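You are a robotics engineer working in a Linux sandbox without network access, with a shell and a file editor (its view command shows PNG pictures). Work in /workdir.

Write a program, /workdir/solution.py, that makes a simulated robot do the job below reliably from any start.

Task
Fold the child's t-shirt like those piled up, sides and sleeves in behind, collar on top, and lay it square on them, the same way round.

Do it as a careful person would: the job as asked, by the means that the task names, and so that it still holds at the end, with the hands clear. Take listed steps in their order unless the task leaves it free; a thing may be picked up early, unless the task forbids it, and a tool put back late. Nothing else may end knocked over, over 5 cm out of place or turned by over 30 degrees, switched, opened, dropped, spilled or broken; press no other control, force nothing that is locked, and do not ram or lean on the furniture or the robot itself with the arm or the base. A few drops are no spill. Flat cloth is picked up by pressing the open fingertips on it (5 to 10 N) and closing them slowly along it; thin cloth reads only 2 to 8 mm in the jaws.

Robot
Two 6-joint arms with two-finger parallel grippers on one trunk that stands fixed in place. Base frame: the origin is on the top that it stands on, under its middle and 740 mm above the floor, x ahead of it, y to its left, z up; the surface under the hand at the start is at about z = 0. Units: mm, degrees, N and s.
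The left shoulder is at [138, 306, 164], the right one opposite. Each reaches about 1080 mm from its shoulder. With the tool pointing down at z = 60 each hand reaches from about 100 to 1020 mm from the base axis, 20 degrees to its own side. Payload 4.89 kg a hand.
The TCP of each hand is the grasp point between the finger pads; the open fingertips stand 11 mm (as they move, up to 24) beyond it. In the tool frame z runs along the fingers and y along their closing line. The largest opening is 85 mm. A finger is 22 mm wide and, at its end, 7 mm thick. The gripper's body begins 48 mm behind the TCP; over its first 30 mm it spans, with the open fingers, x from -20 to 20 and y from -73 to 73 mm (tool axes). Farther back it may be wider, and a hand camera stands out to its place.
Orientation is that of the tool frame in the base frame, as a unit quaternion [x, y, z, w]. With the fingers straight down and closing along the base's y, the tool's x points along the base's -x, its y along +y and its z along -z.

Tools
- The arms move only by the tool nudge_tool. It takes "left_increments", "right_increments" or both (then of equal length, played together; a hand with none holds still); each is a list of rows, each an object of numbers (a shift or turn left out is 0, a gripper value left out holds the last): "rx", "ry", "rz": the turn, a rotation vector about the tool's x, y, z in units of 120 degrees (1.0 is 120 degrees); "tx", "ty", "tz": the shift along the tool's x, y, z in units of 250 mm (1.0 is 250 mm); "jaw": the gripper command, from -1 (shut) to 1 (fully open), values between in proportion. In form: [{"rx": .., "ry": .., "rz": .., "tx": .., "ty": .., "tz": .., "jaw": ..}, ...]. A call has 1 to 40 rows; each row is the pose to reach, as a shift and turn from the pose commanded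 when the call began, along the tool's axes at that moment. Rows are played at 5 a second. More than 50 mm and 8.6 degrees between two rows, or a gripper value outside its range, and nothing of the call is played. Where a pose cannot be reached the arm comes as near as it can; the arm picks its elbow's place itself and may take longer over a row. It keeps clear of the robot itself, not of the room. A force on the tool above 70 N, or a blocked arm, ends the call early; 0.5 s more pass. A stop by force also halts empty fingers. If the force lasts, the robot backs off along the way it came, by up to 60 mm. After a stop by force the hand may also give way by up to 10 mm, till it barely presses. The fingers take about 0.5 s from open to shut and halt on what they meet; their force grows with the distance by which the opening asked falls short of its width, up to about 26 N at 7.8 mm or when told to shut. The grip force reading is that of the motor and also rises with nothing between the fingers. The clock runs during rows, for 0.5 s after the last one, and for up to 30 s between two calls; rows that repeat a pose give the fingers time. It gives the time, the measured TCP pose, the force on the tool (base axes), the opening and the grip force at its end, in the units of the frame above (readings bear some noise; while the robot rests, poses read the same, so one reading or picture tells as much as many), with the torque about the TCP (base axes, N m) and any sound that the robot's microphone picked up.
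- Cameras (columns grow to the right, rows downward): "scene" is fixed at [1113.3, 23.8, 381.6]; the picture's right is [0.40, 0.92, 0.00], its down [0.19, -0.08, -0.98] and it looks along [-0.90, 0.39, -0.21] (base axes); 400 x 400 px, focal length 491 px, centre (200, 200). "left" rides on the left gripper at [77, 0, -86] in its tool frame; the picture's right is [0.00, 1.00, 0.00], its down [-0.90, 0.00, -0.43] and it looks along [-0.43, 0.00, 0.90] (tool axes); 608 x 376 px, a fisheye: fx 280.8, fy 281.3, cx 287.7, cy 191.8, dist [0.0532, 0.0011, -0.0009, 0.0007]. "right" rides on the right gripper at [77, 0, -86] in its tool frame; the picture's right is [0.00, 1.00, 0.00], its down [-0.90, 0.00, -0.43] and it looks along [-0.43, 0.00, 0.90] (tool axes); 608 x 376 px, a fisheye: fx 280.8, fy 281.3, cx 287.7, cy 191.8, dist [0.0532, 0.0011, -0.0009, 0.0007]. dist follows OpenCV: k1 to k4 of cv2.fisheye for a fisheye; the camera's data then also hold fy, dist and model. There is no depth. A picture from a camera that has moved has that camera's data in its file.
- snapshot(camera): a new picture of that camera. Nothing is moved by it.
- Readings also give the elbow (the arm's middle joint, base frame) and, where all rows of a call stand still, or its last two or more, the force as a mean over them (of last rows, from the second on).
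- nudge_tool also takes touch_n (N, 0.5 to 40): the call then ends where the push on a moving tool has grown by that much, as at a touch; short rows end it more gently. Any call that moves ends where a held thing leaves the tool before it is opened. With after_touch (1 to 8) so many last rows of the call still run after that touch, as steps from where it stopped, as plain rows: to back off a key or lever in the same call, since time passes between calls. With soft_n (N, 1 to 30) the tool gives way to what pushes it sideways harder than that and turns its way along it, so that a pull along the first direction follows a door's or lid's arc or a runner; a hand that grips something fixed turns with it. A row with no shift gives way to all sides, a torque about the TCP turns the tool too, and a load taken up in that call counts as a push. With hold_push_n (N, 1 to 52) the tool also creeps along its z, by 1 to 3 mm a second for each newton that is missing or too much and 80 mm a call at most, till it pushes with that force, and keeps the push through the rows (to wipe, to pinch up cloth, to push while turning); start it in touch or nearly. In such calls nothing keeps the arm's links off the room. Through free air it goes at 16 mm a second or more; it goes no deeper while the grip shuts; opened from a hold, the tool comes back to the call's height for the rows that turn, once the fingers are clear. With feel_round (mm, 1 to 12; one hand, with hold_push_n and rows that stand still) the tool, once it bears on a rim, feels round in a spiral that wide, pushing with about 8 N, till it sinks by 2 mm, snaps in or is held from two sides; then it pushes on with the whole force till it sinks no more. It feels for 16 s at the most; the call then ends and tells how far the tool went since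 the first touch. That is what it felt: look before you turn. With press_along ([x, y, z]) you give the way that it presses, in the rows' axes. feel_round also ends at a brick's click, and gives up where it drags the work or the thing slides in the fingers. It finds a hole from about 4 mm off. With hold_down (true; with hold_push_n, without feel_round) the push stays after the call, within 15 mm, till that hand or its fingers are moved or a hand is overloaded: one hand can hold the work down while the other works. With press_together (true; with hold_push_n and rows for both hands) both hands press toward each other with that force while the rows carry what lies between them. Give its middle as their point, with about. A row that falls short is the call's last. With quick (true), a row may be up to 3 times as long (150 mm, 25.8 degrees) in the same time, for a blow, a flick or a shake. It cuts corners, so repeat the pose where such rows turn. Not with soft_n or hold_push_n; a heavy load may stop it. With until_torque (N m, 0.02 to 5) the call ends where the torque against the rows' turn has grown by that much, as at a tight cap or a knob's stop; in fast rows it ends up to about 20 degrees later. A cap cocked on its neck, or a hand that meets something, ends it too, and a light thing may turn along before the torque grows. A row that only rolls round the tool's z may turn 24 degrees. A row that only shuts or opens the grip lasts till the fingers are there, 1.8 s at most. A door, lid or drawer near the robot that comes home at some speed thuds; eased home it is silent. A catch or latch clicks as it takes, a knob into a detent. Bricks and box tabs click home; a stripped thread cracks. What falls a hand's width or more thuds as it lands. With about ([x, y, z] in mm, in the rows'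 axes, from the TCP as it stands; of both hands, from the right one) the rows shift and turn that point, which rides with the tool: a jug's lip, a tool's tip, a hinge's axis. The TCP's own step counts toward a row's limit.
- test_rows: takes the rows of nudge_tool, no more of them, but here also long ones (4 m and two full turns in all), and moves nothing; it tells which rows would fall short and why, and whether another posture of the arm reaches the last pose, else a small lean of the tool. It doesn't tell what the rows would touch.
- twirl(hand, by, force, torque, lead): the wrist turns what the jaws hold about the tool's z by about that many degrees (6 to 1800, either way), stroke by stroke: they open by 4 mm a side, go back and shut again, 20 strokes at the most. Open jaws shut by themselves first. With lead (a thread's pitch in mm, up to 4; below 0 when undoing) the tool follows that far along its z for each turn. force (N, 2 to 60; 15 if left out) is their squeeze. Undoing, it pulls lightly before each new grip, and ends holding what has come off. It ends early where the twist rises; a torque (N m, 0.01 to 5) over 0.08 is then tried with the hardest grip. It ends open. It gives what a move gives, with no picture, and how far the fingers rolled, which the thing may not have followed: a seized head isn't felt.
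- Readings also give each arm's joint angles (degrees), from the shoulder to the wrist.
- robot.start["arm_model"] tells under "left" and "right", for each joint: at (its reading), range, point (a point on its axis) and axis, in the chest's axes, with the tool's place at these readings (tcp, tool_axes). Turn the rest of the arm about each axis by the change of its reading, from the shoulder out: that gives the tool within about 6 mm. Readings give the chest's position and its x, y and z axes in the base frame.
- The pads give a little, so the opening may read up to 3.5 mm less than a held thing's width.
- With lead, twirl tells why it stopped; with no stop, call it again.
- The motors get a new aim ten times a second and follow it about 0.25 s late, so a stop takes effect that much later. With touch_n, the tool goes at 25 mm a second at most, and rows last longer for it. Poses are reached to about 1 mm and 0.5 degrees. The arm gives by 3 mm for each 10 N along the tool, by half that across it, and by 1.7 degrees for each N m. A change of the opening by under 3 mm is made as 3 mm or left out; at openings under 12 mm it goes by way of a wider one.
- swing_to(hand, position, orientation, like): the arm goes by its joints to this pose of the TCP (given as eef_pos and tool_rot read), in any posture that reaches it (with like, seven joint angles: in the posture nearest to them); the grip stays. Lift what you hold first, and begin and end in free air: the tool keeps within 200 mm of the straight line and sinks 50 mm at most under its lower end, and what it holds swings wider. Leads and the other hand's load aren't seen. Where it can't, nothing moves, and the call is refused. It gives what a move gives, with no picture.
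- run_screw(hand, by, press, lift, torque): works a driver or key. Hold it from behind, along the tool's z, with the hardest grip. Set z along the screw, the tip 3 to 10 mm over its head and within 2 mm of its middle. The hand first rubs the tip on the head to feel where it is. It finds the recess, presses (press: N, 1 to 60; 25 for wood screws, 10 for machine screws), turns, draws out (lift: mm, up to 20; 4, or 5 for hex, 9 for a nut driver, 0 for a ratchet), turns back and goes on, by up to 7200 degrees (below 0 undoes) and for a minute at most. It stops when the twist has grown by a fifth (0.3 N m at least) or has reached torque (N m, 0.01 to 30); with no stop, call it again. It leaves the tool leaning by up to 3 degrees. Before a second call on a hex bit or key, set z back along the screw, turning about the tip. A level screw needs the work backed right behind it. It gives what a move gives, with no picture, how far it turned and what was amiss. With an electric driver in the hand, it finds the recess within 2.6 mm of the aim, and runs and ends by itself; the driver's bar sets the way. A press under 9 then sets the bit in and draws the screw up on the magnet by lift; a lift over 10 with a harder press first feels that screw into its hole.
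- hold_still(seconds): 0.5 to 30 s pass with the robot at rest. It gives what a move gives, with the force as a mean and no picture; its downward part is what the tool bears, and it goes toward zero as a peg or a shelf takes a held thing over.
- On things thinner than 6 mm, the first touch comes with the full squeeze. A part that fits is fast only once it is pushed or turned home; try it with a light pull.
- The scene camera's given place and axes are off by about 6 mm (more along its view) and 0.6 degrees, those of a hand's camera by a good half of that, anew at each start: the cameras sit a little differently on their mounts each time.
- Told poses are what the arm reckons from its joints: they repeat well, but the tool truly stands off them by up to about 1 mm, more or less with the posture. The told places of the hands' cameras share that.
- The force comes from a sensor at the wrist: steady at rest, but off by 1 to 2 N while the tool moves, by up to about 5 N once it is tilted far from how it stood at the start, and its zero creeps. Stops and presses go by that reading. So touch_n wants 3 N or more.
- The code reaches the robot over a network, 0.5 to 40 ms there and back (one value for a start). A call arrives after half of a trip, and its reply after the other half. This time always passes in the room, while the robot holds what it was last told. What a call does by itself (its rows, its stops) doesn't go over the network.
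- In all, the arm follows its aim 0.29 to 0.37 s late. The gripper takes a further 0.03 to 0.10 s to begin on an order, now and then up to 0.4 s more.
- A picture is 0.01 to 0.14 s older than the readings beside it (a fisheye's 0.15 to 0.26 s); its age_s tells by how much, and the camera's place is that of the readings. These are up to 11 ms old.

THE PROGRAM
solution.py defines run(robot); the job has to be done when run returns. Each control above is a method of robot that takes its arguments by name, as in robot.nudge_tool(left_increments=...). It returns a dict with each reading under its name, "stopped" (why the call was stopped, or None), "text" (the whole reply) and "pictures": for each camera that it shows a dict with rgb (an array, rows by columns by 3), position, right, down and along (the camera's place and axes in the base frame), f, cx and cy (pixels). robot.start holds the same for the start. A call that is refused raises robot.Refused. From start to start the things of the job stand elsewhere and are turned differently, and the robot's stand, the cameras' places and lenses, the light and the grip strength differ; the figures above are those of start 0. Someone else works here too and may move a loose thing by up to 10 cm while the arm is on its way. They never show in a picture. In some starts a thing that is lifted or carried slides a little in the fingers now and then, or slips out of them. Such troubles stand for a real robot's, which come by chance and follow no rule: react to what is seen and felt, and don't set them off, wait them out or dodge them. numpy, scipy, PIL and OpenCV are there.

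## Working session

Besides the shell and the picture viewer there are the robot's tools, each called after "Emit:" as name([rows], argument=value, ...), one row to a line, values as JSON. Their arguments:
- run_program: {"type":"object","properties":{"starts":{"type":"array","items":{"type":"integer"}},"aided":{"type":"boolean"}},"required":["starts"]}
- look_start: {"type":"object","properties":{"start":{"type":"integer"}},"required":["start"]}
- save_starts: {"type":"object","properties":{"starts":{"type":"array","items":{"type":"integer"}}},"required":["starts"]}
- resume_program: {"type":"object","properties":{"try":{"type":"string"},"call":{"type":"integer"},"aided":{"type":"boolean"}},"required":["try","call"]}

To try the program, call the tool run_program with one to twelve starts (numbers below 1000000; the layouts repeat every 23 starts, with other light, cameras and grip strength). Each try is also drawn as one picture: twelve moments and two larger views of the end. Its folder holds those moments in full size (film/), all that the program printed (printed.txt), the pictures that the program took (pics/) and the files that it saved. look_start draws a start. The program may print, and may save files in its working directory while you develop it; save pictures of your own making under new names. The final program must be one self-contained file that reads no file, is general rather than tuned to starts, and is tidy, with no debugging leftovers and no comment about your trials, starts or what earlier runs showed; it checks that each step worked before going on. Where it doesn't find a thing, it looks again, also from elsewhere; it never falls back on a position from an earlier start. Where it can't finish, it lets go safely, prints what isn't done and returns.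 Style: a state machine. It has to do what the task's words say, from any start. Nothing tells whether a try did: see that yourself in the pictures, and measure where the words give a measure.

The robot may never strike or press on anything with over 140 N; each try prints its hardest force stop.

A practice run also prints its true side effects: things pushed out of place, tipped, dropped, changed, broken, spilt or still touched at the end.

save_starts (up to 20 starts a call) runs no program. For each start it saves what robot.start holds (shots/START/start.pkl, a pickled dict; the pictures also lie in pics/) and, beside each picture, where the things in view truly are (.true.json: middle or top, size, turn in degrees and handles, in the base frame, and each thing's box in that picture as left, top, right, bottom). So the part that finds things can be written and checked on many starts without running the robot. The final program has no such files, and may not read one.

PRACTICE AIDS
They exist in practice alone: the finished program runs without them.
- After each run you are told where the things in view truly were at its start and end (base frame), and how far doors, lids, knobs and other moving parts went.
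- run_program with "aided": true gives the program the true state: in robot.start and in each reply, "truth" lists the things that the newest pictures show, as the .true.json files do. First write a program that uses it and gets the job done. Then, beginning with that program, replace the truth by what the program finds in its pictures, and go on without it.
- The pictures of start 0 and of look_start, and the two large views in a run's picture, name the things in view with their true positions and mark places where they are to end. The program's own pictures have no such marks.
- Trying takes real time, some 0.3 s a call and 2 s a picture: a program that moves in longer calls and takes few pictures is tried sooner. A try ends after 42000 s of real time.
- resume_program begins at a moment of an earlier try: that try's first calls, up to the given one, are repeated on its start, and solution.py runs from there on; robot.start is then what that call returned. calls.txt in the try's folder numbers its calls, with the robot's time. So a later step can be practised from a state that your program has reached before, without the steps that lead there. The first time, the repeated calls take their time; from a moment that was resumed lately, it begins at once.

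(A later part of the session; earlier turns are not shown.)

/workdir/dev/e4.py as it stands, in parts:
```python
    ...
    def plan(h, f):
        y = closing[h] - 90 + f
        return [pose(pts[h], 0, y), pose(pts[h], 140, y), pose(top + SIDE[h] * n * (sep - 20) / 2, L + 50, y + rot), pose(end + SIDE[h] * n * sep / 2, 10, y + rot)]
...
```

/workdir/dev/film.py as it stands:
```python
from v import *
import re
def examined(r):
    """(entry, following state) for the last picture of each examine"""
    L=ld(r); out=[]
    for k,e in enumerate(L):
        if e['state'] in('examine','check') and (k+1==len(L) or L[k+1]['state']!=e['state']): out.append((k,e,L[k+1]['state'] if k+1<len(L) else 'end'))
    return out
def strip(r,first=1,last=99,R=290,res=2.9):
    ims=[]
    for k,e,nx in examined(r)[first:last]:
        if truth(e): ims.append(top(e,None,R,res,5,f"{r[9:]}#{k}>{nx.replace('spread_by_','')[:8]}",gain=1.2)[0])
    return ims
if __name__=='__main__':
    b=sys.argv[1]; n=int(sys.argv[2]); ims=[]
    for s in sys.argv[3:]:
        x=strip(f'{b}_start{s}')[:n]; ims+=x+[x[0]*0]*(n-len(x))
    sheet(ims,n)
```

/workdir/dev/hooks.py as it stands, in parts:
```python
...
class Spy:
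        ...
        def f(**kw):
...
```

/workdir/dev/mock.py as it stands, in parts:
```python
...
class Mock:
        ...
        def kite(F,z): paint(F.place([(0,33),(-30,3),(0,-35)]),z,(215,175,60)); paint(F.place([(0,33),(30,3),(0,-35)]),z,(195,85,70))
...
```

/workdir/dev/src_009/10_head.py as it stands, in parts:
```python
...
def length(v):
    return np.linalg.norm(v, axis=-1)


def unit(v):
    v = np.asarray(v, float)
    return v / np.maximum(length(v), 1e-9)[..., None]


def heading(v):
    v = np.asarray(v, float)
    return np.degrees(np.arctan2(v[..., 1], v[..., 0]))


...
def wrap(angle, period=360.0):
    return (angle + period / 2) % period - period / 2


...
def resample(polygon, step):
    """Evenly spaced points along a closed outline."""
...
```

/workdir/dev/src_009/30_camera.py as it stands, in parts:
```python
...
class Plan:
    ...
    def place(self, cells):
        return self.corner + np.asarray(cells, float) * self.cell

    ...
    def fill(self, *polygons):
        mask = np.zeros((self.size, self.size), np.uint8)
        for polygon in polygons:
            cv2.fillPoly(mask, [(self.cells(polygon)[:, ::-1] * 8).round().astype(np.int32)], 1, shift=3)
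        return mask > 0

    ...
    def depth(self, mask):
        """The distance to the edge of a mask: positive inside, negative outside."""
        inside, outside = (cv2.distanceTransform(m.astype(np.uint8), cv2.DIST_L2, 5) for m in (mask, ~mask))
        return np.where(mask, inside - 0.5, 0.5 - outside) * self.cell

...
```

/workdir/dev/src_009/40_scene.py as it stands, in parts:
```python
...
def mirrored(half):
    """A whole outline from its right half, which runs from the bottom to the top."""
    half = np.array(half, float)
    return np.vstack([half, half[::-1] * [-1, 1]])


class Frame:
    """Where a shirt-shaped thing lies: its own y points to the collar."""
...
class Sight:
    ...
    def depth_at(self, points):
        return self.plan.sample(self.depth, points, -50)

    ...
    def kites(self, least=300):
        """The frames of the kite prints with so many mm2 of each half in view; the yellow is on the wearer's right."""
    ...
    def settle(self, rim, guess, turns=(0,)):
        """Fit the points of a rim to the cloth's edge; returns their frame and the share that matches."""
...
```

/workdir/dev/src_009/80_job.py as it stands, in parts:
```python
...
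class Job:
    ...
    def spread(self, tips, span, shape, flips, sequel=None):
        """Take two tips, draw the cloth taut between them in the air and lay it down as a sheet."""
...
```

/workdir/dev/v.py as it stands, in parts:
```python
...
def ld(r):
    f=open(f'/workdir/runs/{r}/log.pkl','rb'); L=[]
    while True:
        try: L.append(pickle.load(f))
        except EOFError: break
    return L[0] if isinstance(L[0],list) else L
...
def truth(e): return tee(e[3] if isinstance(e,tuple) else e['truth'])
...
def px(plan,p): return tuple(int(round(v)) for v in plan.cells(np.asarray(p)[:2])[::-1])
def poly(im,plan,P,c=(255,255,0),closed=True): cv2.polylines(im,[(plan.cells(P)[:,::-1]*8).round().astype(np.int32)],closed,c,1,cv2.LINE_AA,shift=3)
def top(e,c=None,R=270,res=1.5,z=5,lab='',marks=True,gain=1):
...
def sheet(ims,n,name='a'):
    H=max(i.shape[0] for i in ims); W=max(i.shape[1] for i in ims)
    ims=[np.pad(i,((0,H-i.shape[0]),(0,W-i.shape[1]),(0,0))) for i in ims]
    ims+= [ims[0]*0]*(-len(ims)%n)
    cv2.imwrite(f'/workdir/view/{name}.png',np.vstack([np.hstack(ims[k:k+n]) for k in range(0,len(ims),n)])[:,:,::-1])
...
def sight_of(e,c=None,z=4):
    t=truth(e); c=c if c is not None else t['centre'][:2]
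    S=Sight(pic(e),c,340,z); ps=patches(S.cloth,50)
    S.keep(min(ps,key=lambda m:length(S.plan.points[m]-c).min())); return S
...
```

View /workdir/view/a.png

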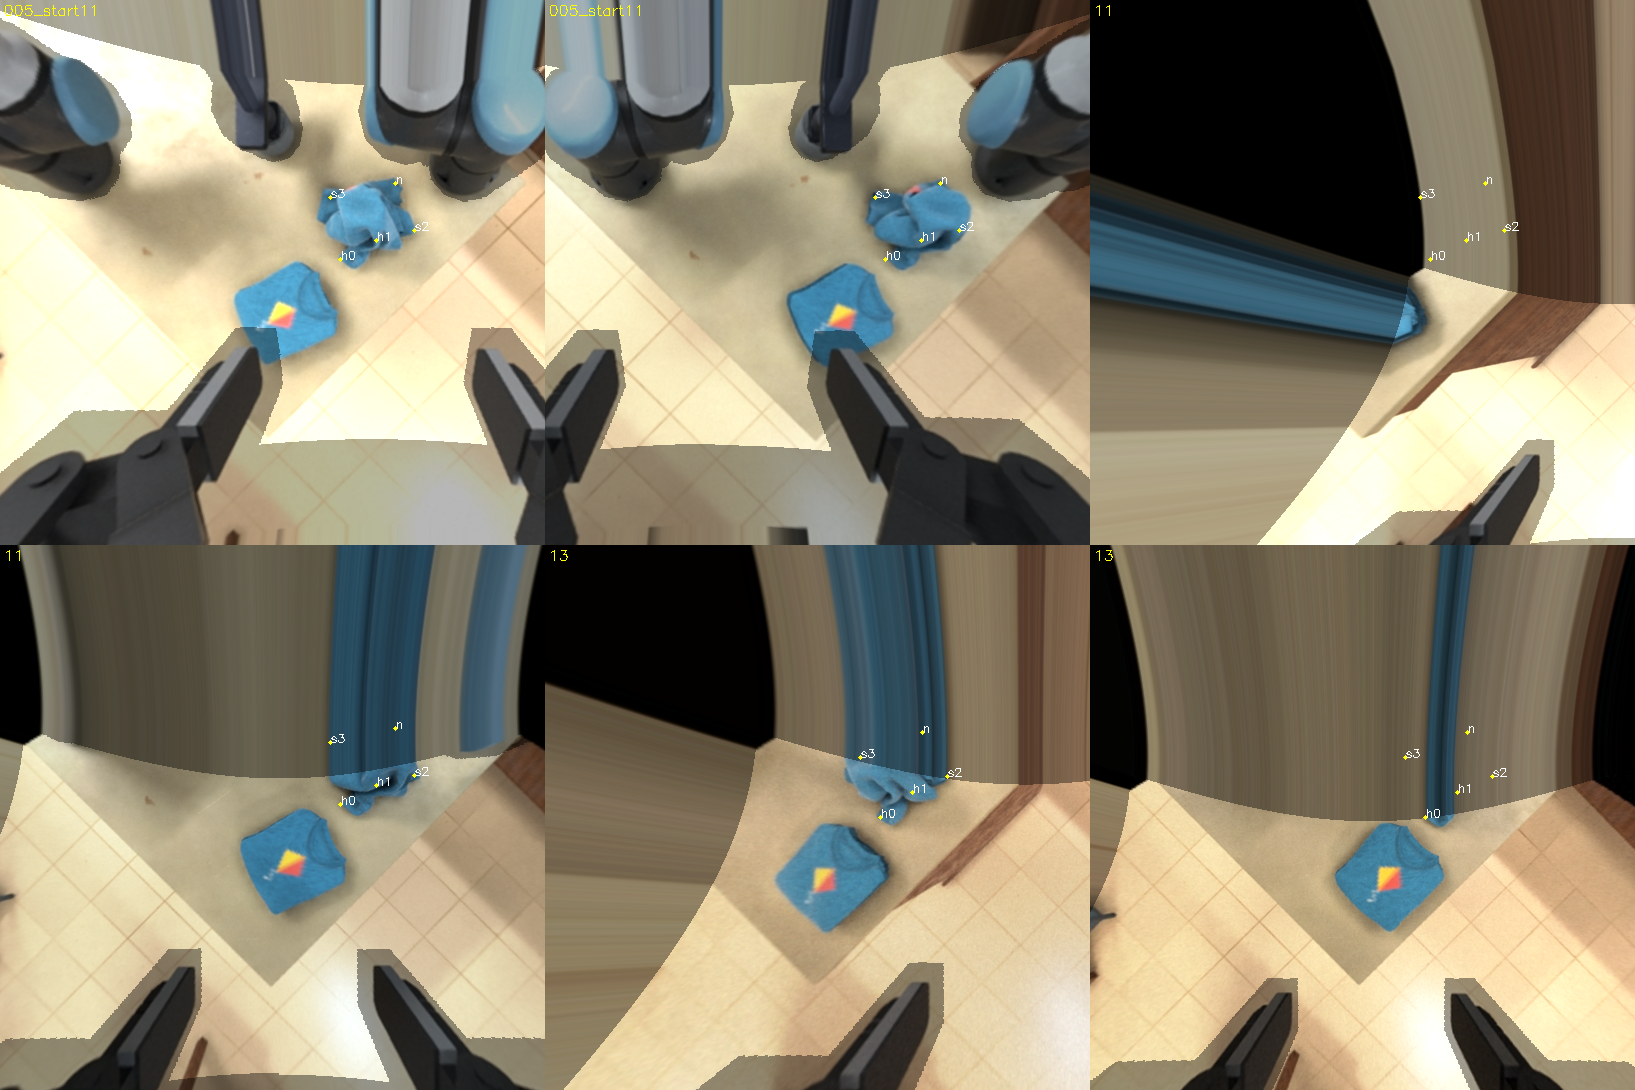

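```bash
cd /workdir/dev; for s in 115 116 118 119 120 121 122 123 124 127 132 133; do echo $s $(grep ^miss ../runs/009_start$s/dev.txt | cut -c6-8 | tr '\n' ' ') $(grep SETBACK ../runs/009_start$s/dev.txt | sort | uniq -c); done; rm -f ../view/a.png; python -c "
from film import *
import glob
for r in sorted(glob.glob('../runs/00[69]*')):
    r=r.split('/')[-1]; P=set()
    for e in ld(r):
        for t in (e[3] if isinstance(e,tuple) else e['truth']) or []:
            if t['name'].startswith('folded') and t['centre'][2]>20: P.add(tuple(t['centre'][:2]))
    if len(P)>1: print(r,P)
ims=[]
for s in (115,116,118,119,120,121,122,123,124,127,132,133):
    r=f'009_start{s}'; X=examined(r)
    for (k0,e0,n0),(k,e,nx) in zip(X,X[1:]):
        if n0=='spread_by_hem' : ims.append(top(e,None,270,1.8,5,f'{s}#{k}',gain=1.2)[0])
sheet(ims,6)
"
```

```text
115 2.2 3.3 5.2 1.9 11. 5.8 6.7 3.3
116 4.8 3.9 7.6 5.4 4.3 9.3 3.0 5.9
118 4.2 7.3 3.8 1.5 3.9 1.8 3.0 2.6 2.2 3.2 2 SETBACK the arms have no room for the next move
119 7.0 5.7 2.1 2.9 5.3 5.3 3.7 3.5
120 4.7 3.7 2.9 2.0 4.1 0.7 7.4
121 3.0 8.8 6.5 2.7 1.0 8.3 1.8 7.8
122 4.6 1.9 3.1 3.7 5.9 1.4 3.4 4.6 1.1 3.4
123 2.3 1.7 0.7 8.8 4.4 6.0 1.1 5.4
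124 5.9 19 SETBACK the arms have no room for the next move
127 2.3 3.0 3.5 0.9 2.1 0.6 3.3 4.8 1 SETBACK the left hand fell short
132 2.9 7.2 5.9 1.2 0.9 1.0 2.1 0.1
133 1.5 4.3 4.6 0.7 8.0 3.4 5.2 3.6
```

View /workdir/view/a.png

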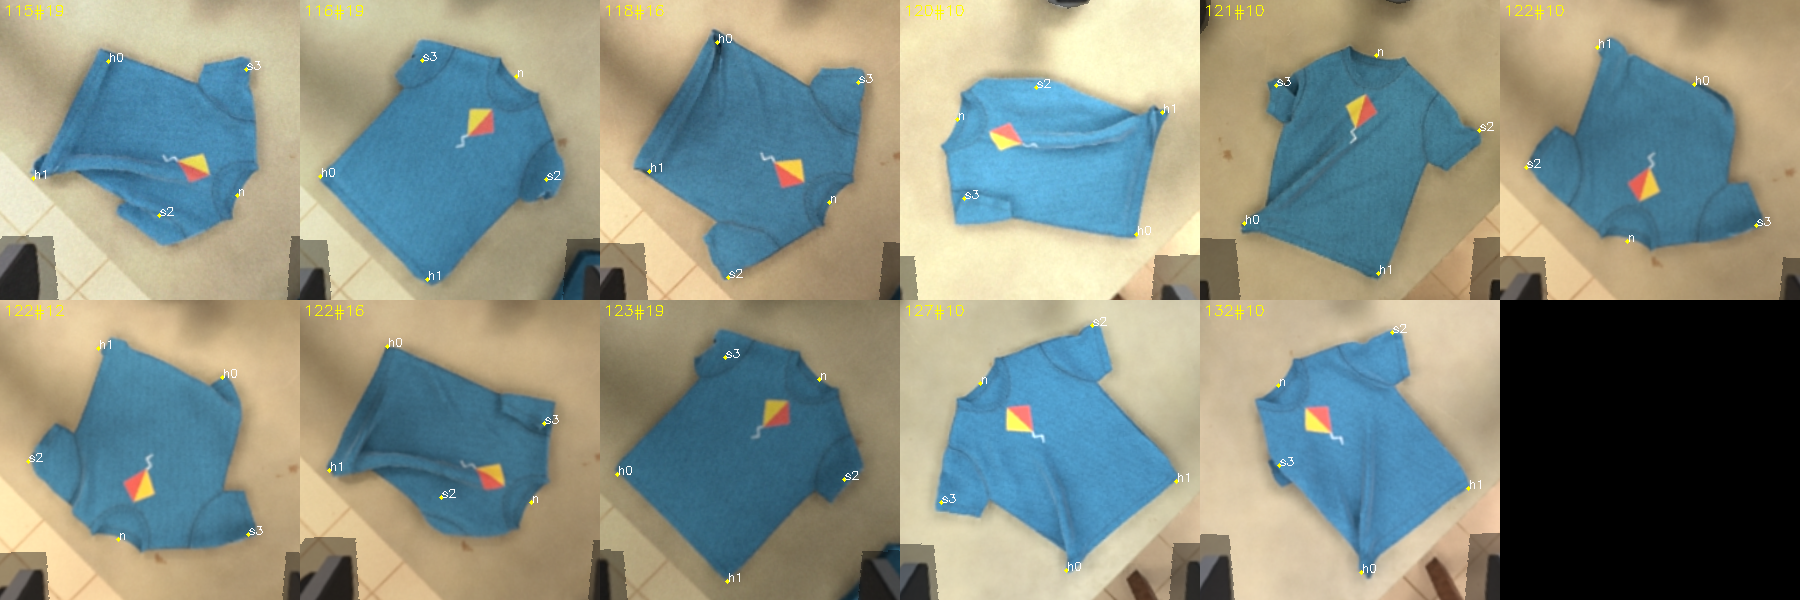

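```bash
cd /workdir; cat > src/50_shirt.py <<'E'
# ---------------------------------------------------------------- the shirt

SHIRT_HALF = [(140, 0), (140, 224), (177, 221), (214, 295), (112, 343), (55, 367), (45, 380), (1, 370)]
SHIRT = mirrored(SHIRT_HALF)
SHIRT_KITE = np.array([0.0, 280.0])
HEM_CORNER, CUFF_CORNER = np.array(SHIRT_HALF[0], float), np.array(SHIRT_HALF[3], float)
FOLD_LINE = 88.0
TUCKED_HALF = [(FOLD_LINE, 0), (FOLD_LINE, 352), *SHIRT_HALF[5:]]


def along(corners, step=6.0):
    """Evenly spaced points along an open line."""
    corners = np.array(corners, float)
    return np.vstack([np.linspace(a, b, max(int(length(b - a) / step), 1), endpoint=False)
                      for a, b in zip(corners, corners[1:])])


class Tip:
    """A place where the cloth's outline sticks out, the way out of the cloth, and how unlike a sewn corner it is."""

    def __init__(self, sight, place, flaw=0.0):
        cloth = sight.plan.points[sight.cloth]
        self.place, self.flaw = np.array(place, float), flaw
        self.outward = unit(self.place - cloth[length(cloth - self.place) < 45].mean(0))


def find_tips(sight):
    """The convex corners of the cloth's outline, those with straight edges at a right angle first."""
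    rim = ndimage.gaussian_filter1d(resample(sight.plan.outline(sight.cloth), 2), 0.8, axis=0, mode="wrap")
    before, after = np.roll(rim, 12, 0) - rim, np.roll(rim, -12, 0) - rim
    sharpness = (unit(before) * unit(after)).sum(-1)
    sharpness[sight.depth_at(rim + 0.3 * (before + after)) < 0] = -1
    peaks = (sharpness > -0.7) & (sharpness == ndimage.maximum_filter1d(sharpness, 21, mode="wrap"))
    tips = []
    for peak in np.nonzero(peaks)[0]:
        edges = [rim[(peak + way * np.arange(4, 28)) % len(rim)] for way in (-1, 1)]
        fits = [np.linalg.svd(edge - edge.mean(0))[1:] for edge in edges]
        crooked = sum(spread[1] for spread, _ in fits) / 5
        tips.append(Tip(sight, rim[peak], crooked + 4 * abs(fits[0][1][0] @ fits[1][1][0])))
    return sorted(tips, key=lambda tip: tip.flaw)


def farthest_tip(sight, near, radius, way):
    """The part of the cloth round a place that lies farthest along a way, or None."""
    cloth = sight.plan.points[sight.cloth]
    cloth = cloth[length(cloth - near) < radius]
    if len(cloth) == 0:
        return None
    reach = cloth @ way
    return Tip(sight, cloth[reach > reach.max() - 3].mean(0))


def find_part(sight, tips, corner, edges, inside):
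    """The shirt's frame, if a pair of its corners and these edges of it lie open; else None."""
    rim, found = np.vstack(edges), []
    for first, second in itertools.permutations(tips, 2):
        if 0.75 < length(second.place - first.place) / (2 * corner[0]) < 1.12:
            line = Frame((first.place + second.place) / 2, heading(second.place - first.place) + 90)
            guess = Frame(line.place((0, -corner[1])), line.collar)
            if np.median(abs(sight.depth_at(guess.place(rim)))) < 18:
                frame, match = sight.settle(rim, guess)
                least = min(np.mean(abs(sight.depth_at(frame.place(edge))) < 13) for edge in edges)
                if least > 0.7 and np.all(sight.depth_at(frame.place(inside)) > 0):
                    found.append((match, frame))
    return max(found, key=lambda f: f[0])[1] if found else None


def find_hem(sight, tips):
    edges = [along([(side * 140, 0), (side * 140, 130)]) for side in (-1, 1)] + [along([(-140, 0), (140, 0)])]
    return find_part(sight, tips, HEM_CORNER, edges, along([(-100, 40), (-100, 140), (100, 140), (100, 40)], 20))


def find_shoulders(sight, tips):
    edges = [along(np.array(part) * [side, 1]) for side in (-1, 1) for part in (SHIRT_HALF[2:5], SHIRT_HALF[4:])]
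    return find_part(sight, tips, CUFF_CORNER, edges, along([(-165, 275), (0, 330), (165, 275), (0, 260)], 20))


class Sheet:
    """A face-up shirt with some sides (-1, 1) folded in, and how far its outline is from a smooth one's."""

    def __init__(self, sight, kite, tucked):
        right, left = (np.array(TUCKED_HALF if side in tucked else SHIRT_HALF, float) for side in (1, -1))
        outline = np.vstack([right, left[::-1] * [-1, 1]])
        rim = resample(outline, 6)
        body = rim[(abs(rim[:, 0]) < 100) | (rim[:, 1] < 190)]
        chest, _ = sight.settle(body - SHIRT_KITE, kite, (-6, 6))
        self.frame = Frame(chest.place(-SHIRT_KITE), chest.collar)
        self.lack = np.percentile(-sight.depth_at(self.frame.place(body)), 95)
        self.excess = -sight.plan.depth(sight.plan.fill(self.frame.place(outline)))[sight.cloth].min()
        sleeves = [(side * 155, 265) for side in (-1, 1) if side not in tucked]
        self.sleeves_out = all(sight.depth_at(self.frame.place(sleeve)) > 0 for sleeve in sleeves)
        self.askew = length(chest.origin - kite.origin)

    def is_smooth(self):
        return self.lack < 11 and self.excess < 18 and self.askew < 13 and self.sleeves_out


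class Box:
    """A folded shirt measured by its outline: the frame at the middle of its lower edge, its width and length."""

    def __init__(self, sight, kite):
        rim = resample(sight.plan.outline(sight.cloth), 3)
        normals = heading(np.roll(rim, 3, 0) - np.roll(rim, -3, 0))
        chest = kite
        for window in (45, 25, 12):
            off = wrap(normals - chest.collar, 90)
            straight = (abs(off) < window) & (chest.own(rim)[:, 1] < 45)
            chest = Frame(kite.origin, chest.collar + off[straight].sum() / max(straight.sum(), 1))
        levels = chest.own(sight.plan.points[sight.cloth])
        bottom, top = levels[:, 1].min(), levels[:, 1].max()
        rows = [row for row in (levels[abs(levels[:, 1] - y) < 3, 0] for y in np.linspace(bottom + 25, top - 50, 9))]
        left, right = (np.median([end(row) for row in rows]) for end in (np.min, np.max))
        columns = [levels[abs(levels[:, 0] - x) < 3, 1] for x in np.linspace(left, right, 9)[1:-1]]
        bottom = np.median([column.min() for column in columns])
        self.frame = Frame(chest.place(((left + right) / 2, bottom)), chest.collar)
        self.width, self.length = right - left + 2, top - bottom + 2
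        self.kite = self.frame.own(kite.origin)
        own = self.frame.own(rim)
        beyond = np.maximum(abs(own[:, 0]) - self.width / 2, -own[:, 1])
        self.excess = beyond.max()
        self.lack = np.percentile(-beyond[own[:, 1] < self.length - 55], 90)

    def is_neat(self):
        return (160 < self.width < 200 and 180 < self.length < 217 and abs(self.kite[0]) < 15
                and abs(self.length - self.kite[1] - (SHIRT[:, 1].max() - SHIRT_KITE[1])) < 17
                and self.excess < 14 and self.lack < 14)

E
cd dev; cat > t12.py <<'E'
from film import *
for s in (115,116,118,119,120,121,122,123,124,127,132,133):
    r=f'009_start{s}'
    for k,e,nx in examined(r)[1:]:
        if not truth(e): continue
        S=sight_of(e); T=find_tips(S); h=find_hem(S,T); sh=find_shoulders(S,T); t=truth(e); C=np.array(t['own_corners'])[:,:2]
        o='%d#%d %-16s open%.2f '%(s,k,nx,t['lies_open'])
        if h: o+=' HEM(%d)'%max(length(C[:2]-h.place((sd*140,0))).min() for sd in(-1,1))
        if sh: o+=' SHO(%d)'%max(length(C[2:]-sh.place((sd*214,295))).min() for sd in(-1,1))
        for kt in S.kites():
            for tk in ((),(-1,),(1,),(-1,1)):
                F=Sheet(S,kt,tk)
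                if F.lack<22 and F.excess<40: o+=' %s%s l%.0f e%.0f a%.0f %d'%('OK' if F.is_smooth() else '',tk,F.lack,F.excess,F.askew,F.sleeves_out)
            if nx=='stack': B=Box(S,kt); o+=' BOX %d %d %s e%.0f l%.0f %s'%(B.width,B.length,B.kite.round(),B.excess,B.lack,B.is_neat())
        print(o)
E
python t12.py
```

```text
115#4 spread_by_ends   open0.50 
115#6 spread_by_corner open0.58  SHO(13)
115#8 spread_by_corner open0.81 
115#11 spread_by_corner open0.65 
115#13 draw_out         open0.80 
115#15 spread_by_ends   open0.46 
115#17 spread_by_hem    open0.64  HEM(8)
115#19 end              open0.76 
116#4 spread_by_ends   open0.44  SHO(100)
116#6 spread_by_corner open0.60  SHO(17)
116#8 spread_by_corner open0.77 
116#11 spread_by_corner open0.59  SHO(20)
116#13 draw_out         open0.69  SHO(25)
116#15 spread_by_ends   open0.48 
116#17 spread_by_hem    open0.66  HEM(6)
116#19 end              open0.91  HEM(17) OK() l0 e14 a4 1
118#4 spread_by_ends   open0.43 
118#6 spread_by_corner open0.61  SHO(10)
118#10 draw_out         open0.71 
118#12 spread_by_ends   open0.52 
118#14 spread_by_hem    open0.71  HEM(5)
118#16 tuck_first_side  open0.88  HEM(34) () l19 e25 a12 1
118#19 tuck_second_side open0.68 
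118#22 fold_in_half     open0.56  (-1, 1) l2 e17 a17 1
118#25 stack            open0.34  BOX 204 215 [ 20. 115.] e9 l7 False
118#29 end              open0.26 
119#4 spread_by_ends   open0.43 
119#6 spread_by_corner open0.59  SHO(17)
119#8 spread_by_corner open0.73 
119#11 spread_by_corner open0.70  SHO(14)
119#13 draw_out         open0.82  SHO(9)
119#15 spread_by_ends   open0.38 
119#17 spread_by_corner open0.75 
119#19 end              open0.95  HEM(14) SHO(7)
120#4 spread_by_ends   open0.44 
120#6 spread_by_corner open0.72 
120#8 spread_by_hem    open0.91  HEM(15) SHO(22)
120#10 tuck_second_side open0.74  (-1,) l15 e28 a56 1 (1,) l13 e21 a13 1
120#13 fold_in_half     open0.62  (-1, 1) l7 e39 a3 1
120#16 stack            open0.38  BOX 238 212 [-9. 98.] e10 l8 False
120#20 end              open0.29 
121#4 spread_by_ends   open0.43 
121#6 spread_by_corner open0.74 
121#8 spread_by_hem    open0.91  HEM(13) SHO(19)
121#10 spread_by_corner open0.85 
121#12 spread_by_corner open0.85  SHO(22)
121#15 draw_out         open0.58  SHO(14)
121#17 spread_by_ends   open0.48  SHO(15)
121#19 end              open0.67 
122#4 spread_by_ends   open0.42 
122#6 spread_by_corner open0.61  SHO(15)
122#8 spread_by_hem    open0.76  SHO(21)
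122#10 spread_by_hem    open0.82  SHO(19)
122#12 spread_by_corner open0.86  HEM(72)
122#14 spread_by_hem    open0.83  HEM(4)
122#16 tuck_second_side open0.75  (1,) l16 e31 a11 1
122#19 fold_in_half     open0.61 
122#22 stack            open0.40  BOX 251 207 [-25. 105.] e17 l14 False
122#26 end              open0.27 
123#4 spread_by_ends   open0.50  SHO(121)
123#6 spread_by_corner open0.61  SHO(14)
123#8 spread_by_corner open0.71  SHO(30)
123#11 spread_by_corner open0.68  SHO(13)
123#13 draw_out         open0.75 
123#15 spread_by_ends   open0.43 
123#17 spread_by_hem    open0.69  HEM(10)
123#19 end              open0.93  HEM(10) OK() l-0 e10 a5 1
124#22 end              open0.45 
127#4 spread_by_ends   open0.51  SHO(117)
127#6 spread_by_corner open0.74 
127#8 spread_by_hem    open0.90  HEM(13) SHO(23)
127#10 spread_by_corner open0.91  () l19 e37 a16 1
127#12 spread_by_corner open0.94 
127#14 draw_out         open0.69 
127#16 spread_by_ends   open0.39 
127#18 end              open0.65  HEM(33)
132#4 spread_by_ends   open0.51 
132#6 spread_by_corner open0.74  SHO(6)
132#8 spread_by_hem    open0.90  HEM(12) SHO(28)
132#10 tuck_second_side open0.78  HEM(410)
132#13 tuck_second_side open0.64  (-1,) l20 e25 a24 0 (1,) l11 e11 a11 0
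132#16 fold_in_half     open0.53  OK(-1, 1) l7 e12 a9 1
132#19 stack            open0.30  BOX 190 209 [-11. 100.] e3 l7 True
132#23 end              open0.23 
133#4 spread_by_ends   open0.50 
133#6 spread_by_corner open0.73 
133#8 spread_by_corner open0.92 
133#10 spread_by_corner open0.70 
133#12 draw_out         open0.86 
133#14 spread_by_ends   open0.38 
133#16 spread_by_corner open0.57 
133#18 end              open0.92  HEM(30) () l12 e27 a14 1
```

```bash
cd /workdir/dev; rm -f ../view/a.png; cat > t13.py <<'E'
from film import *
ims=[]
for s,k in ((116,4),(123,4),(127,4),(115,6),(116,6),(118,6),(120,6),(121,6),(127,6),(133,6),(132,6),(132,8),(122,12),(132,10),(133,8),(127,12),(133,18),(119,19)):
    e=ld(f'009_start{s}')[k]; S=sight_of(e); T=find_tips(S); h=find_hem(S,T); sh=find_shoulders(S,T)
    im,pl=top(e,None,270,1.8,5,f'{s}#{k}',gain=1.2)
    if h: poly(im,pl,h.place([(-140,130),(-140,0),(140,0),(140,130)]),(255,0,0),False)
    if sh: poly(im,pl,sh.place(SHIRT[2:-2]),(255,0,255),False)
    for t in T: cv2.circle(im,px(pl,t.place),4,(0,255,0))
    ims.append(im)
sheet(ims,6)
E
python t13.py
```

```text
(no output)
```

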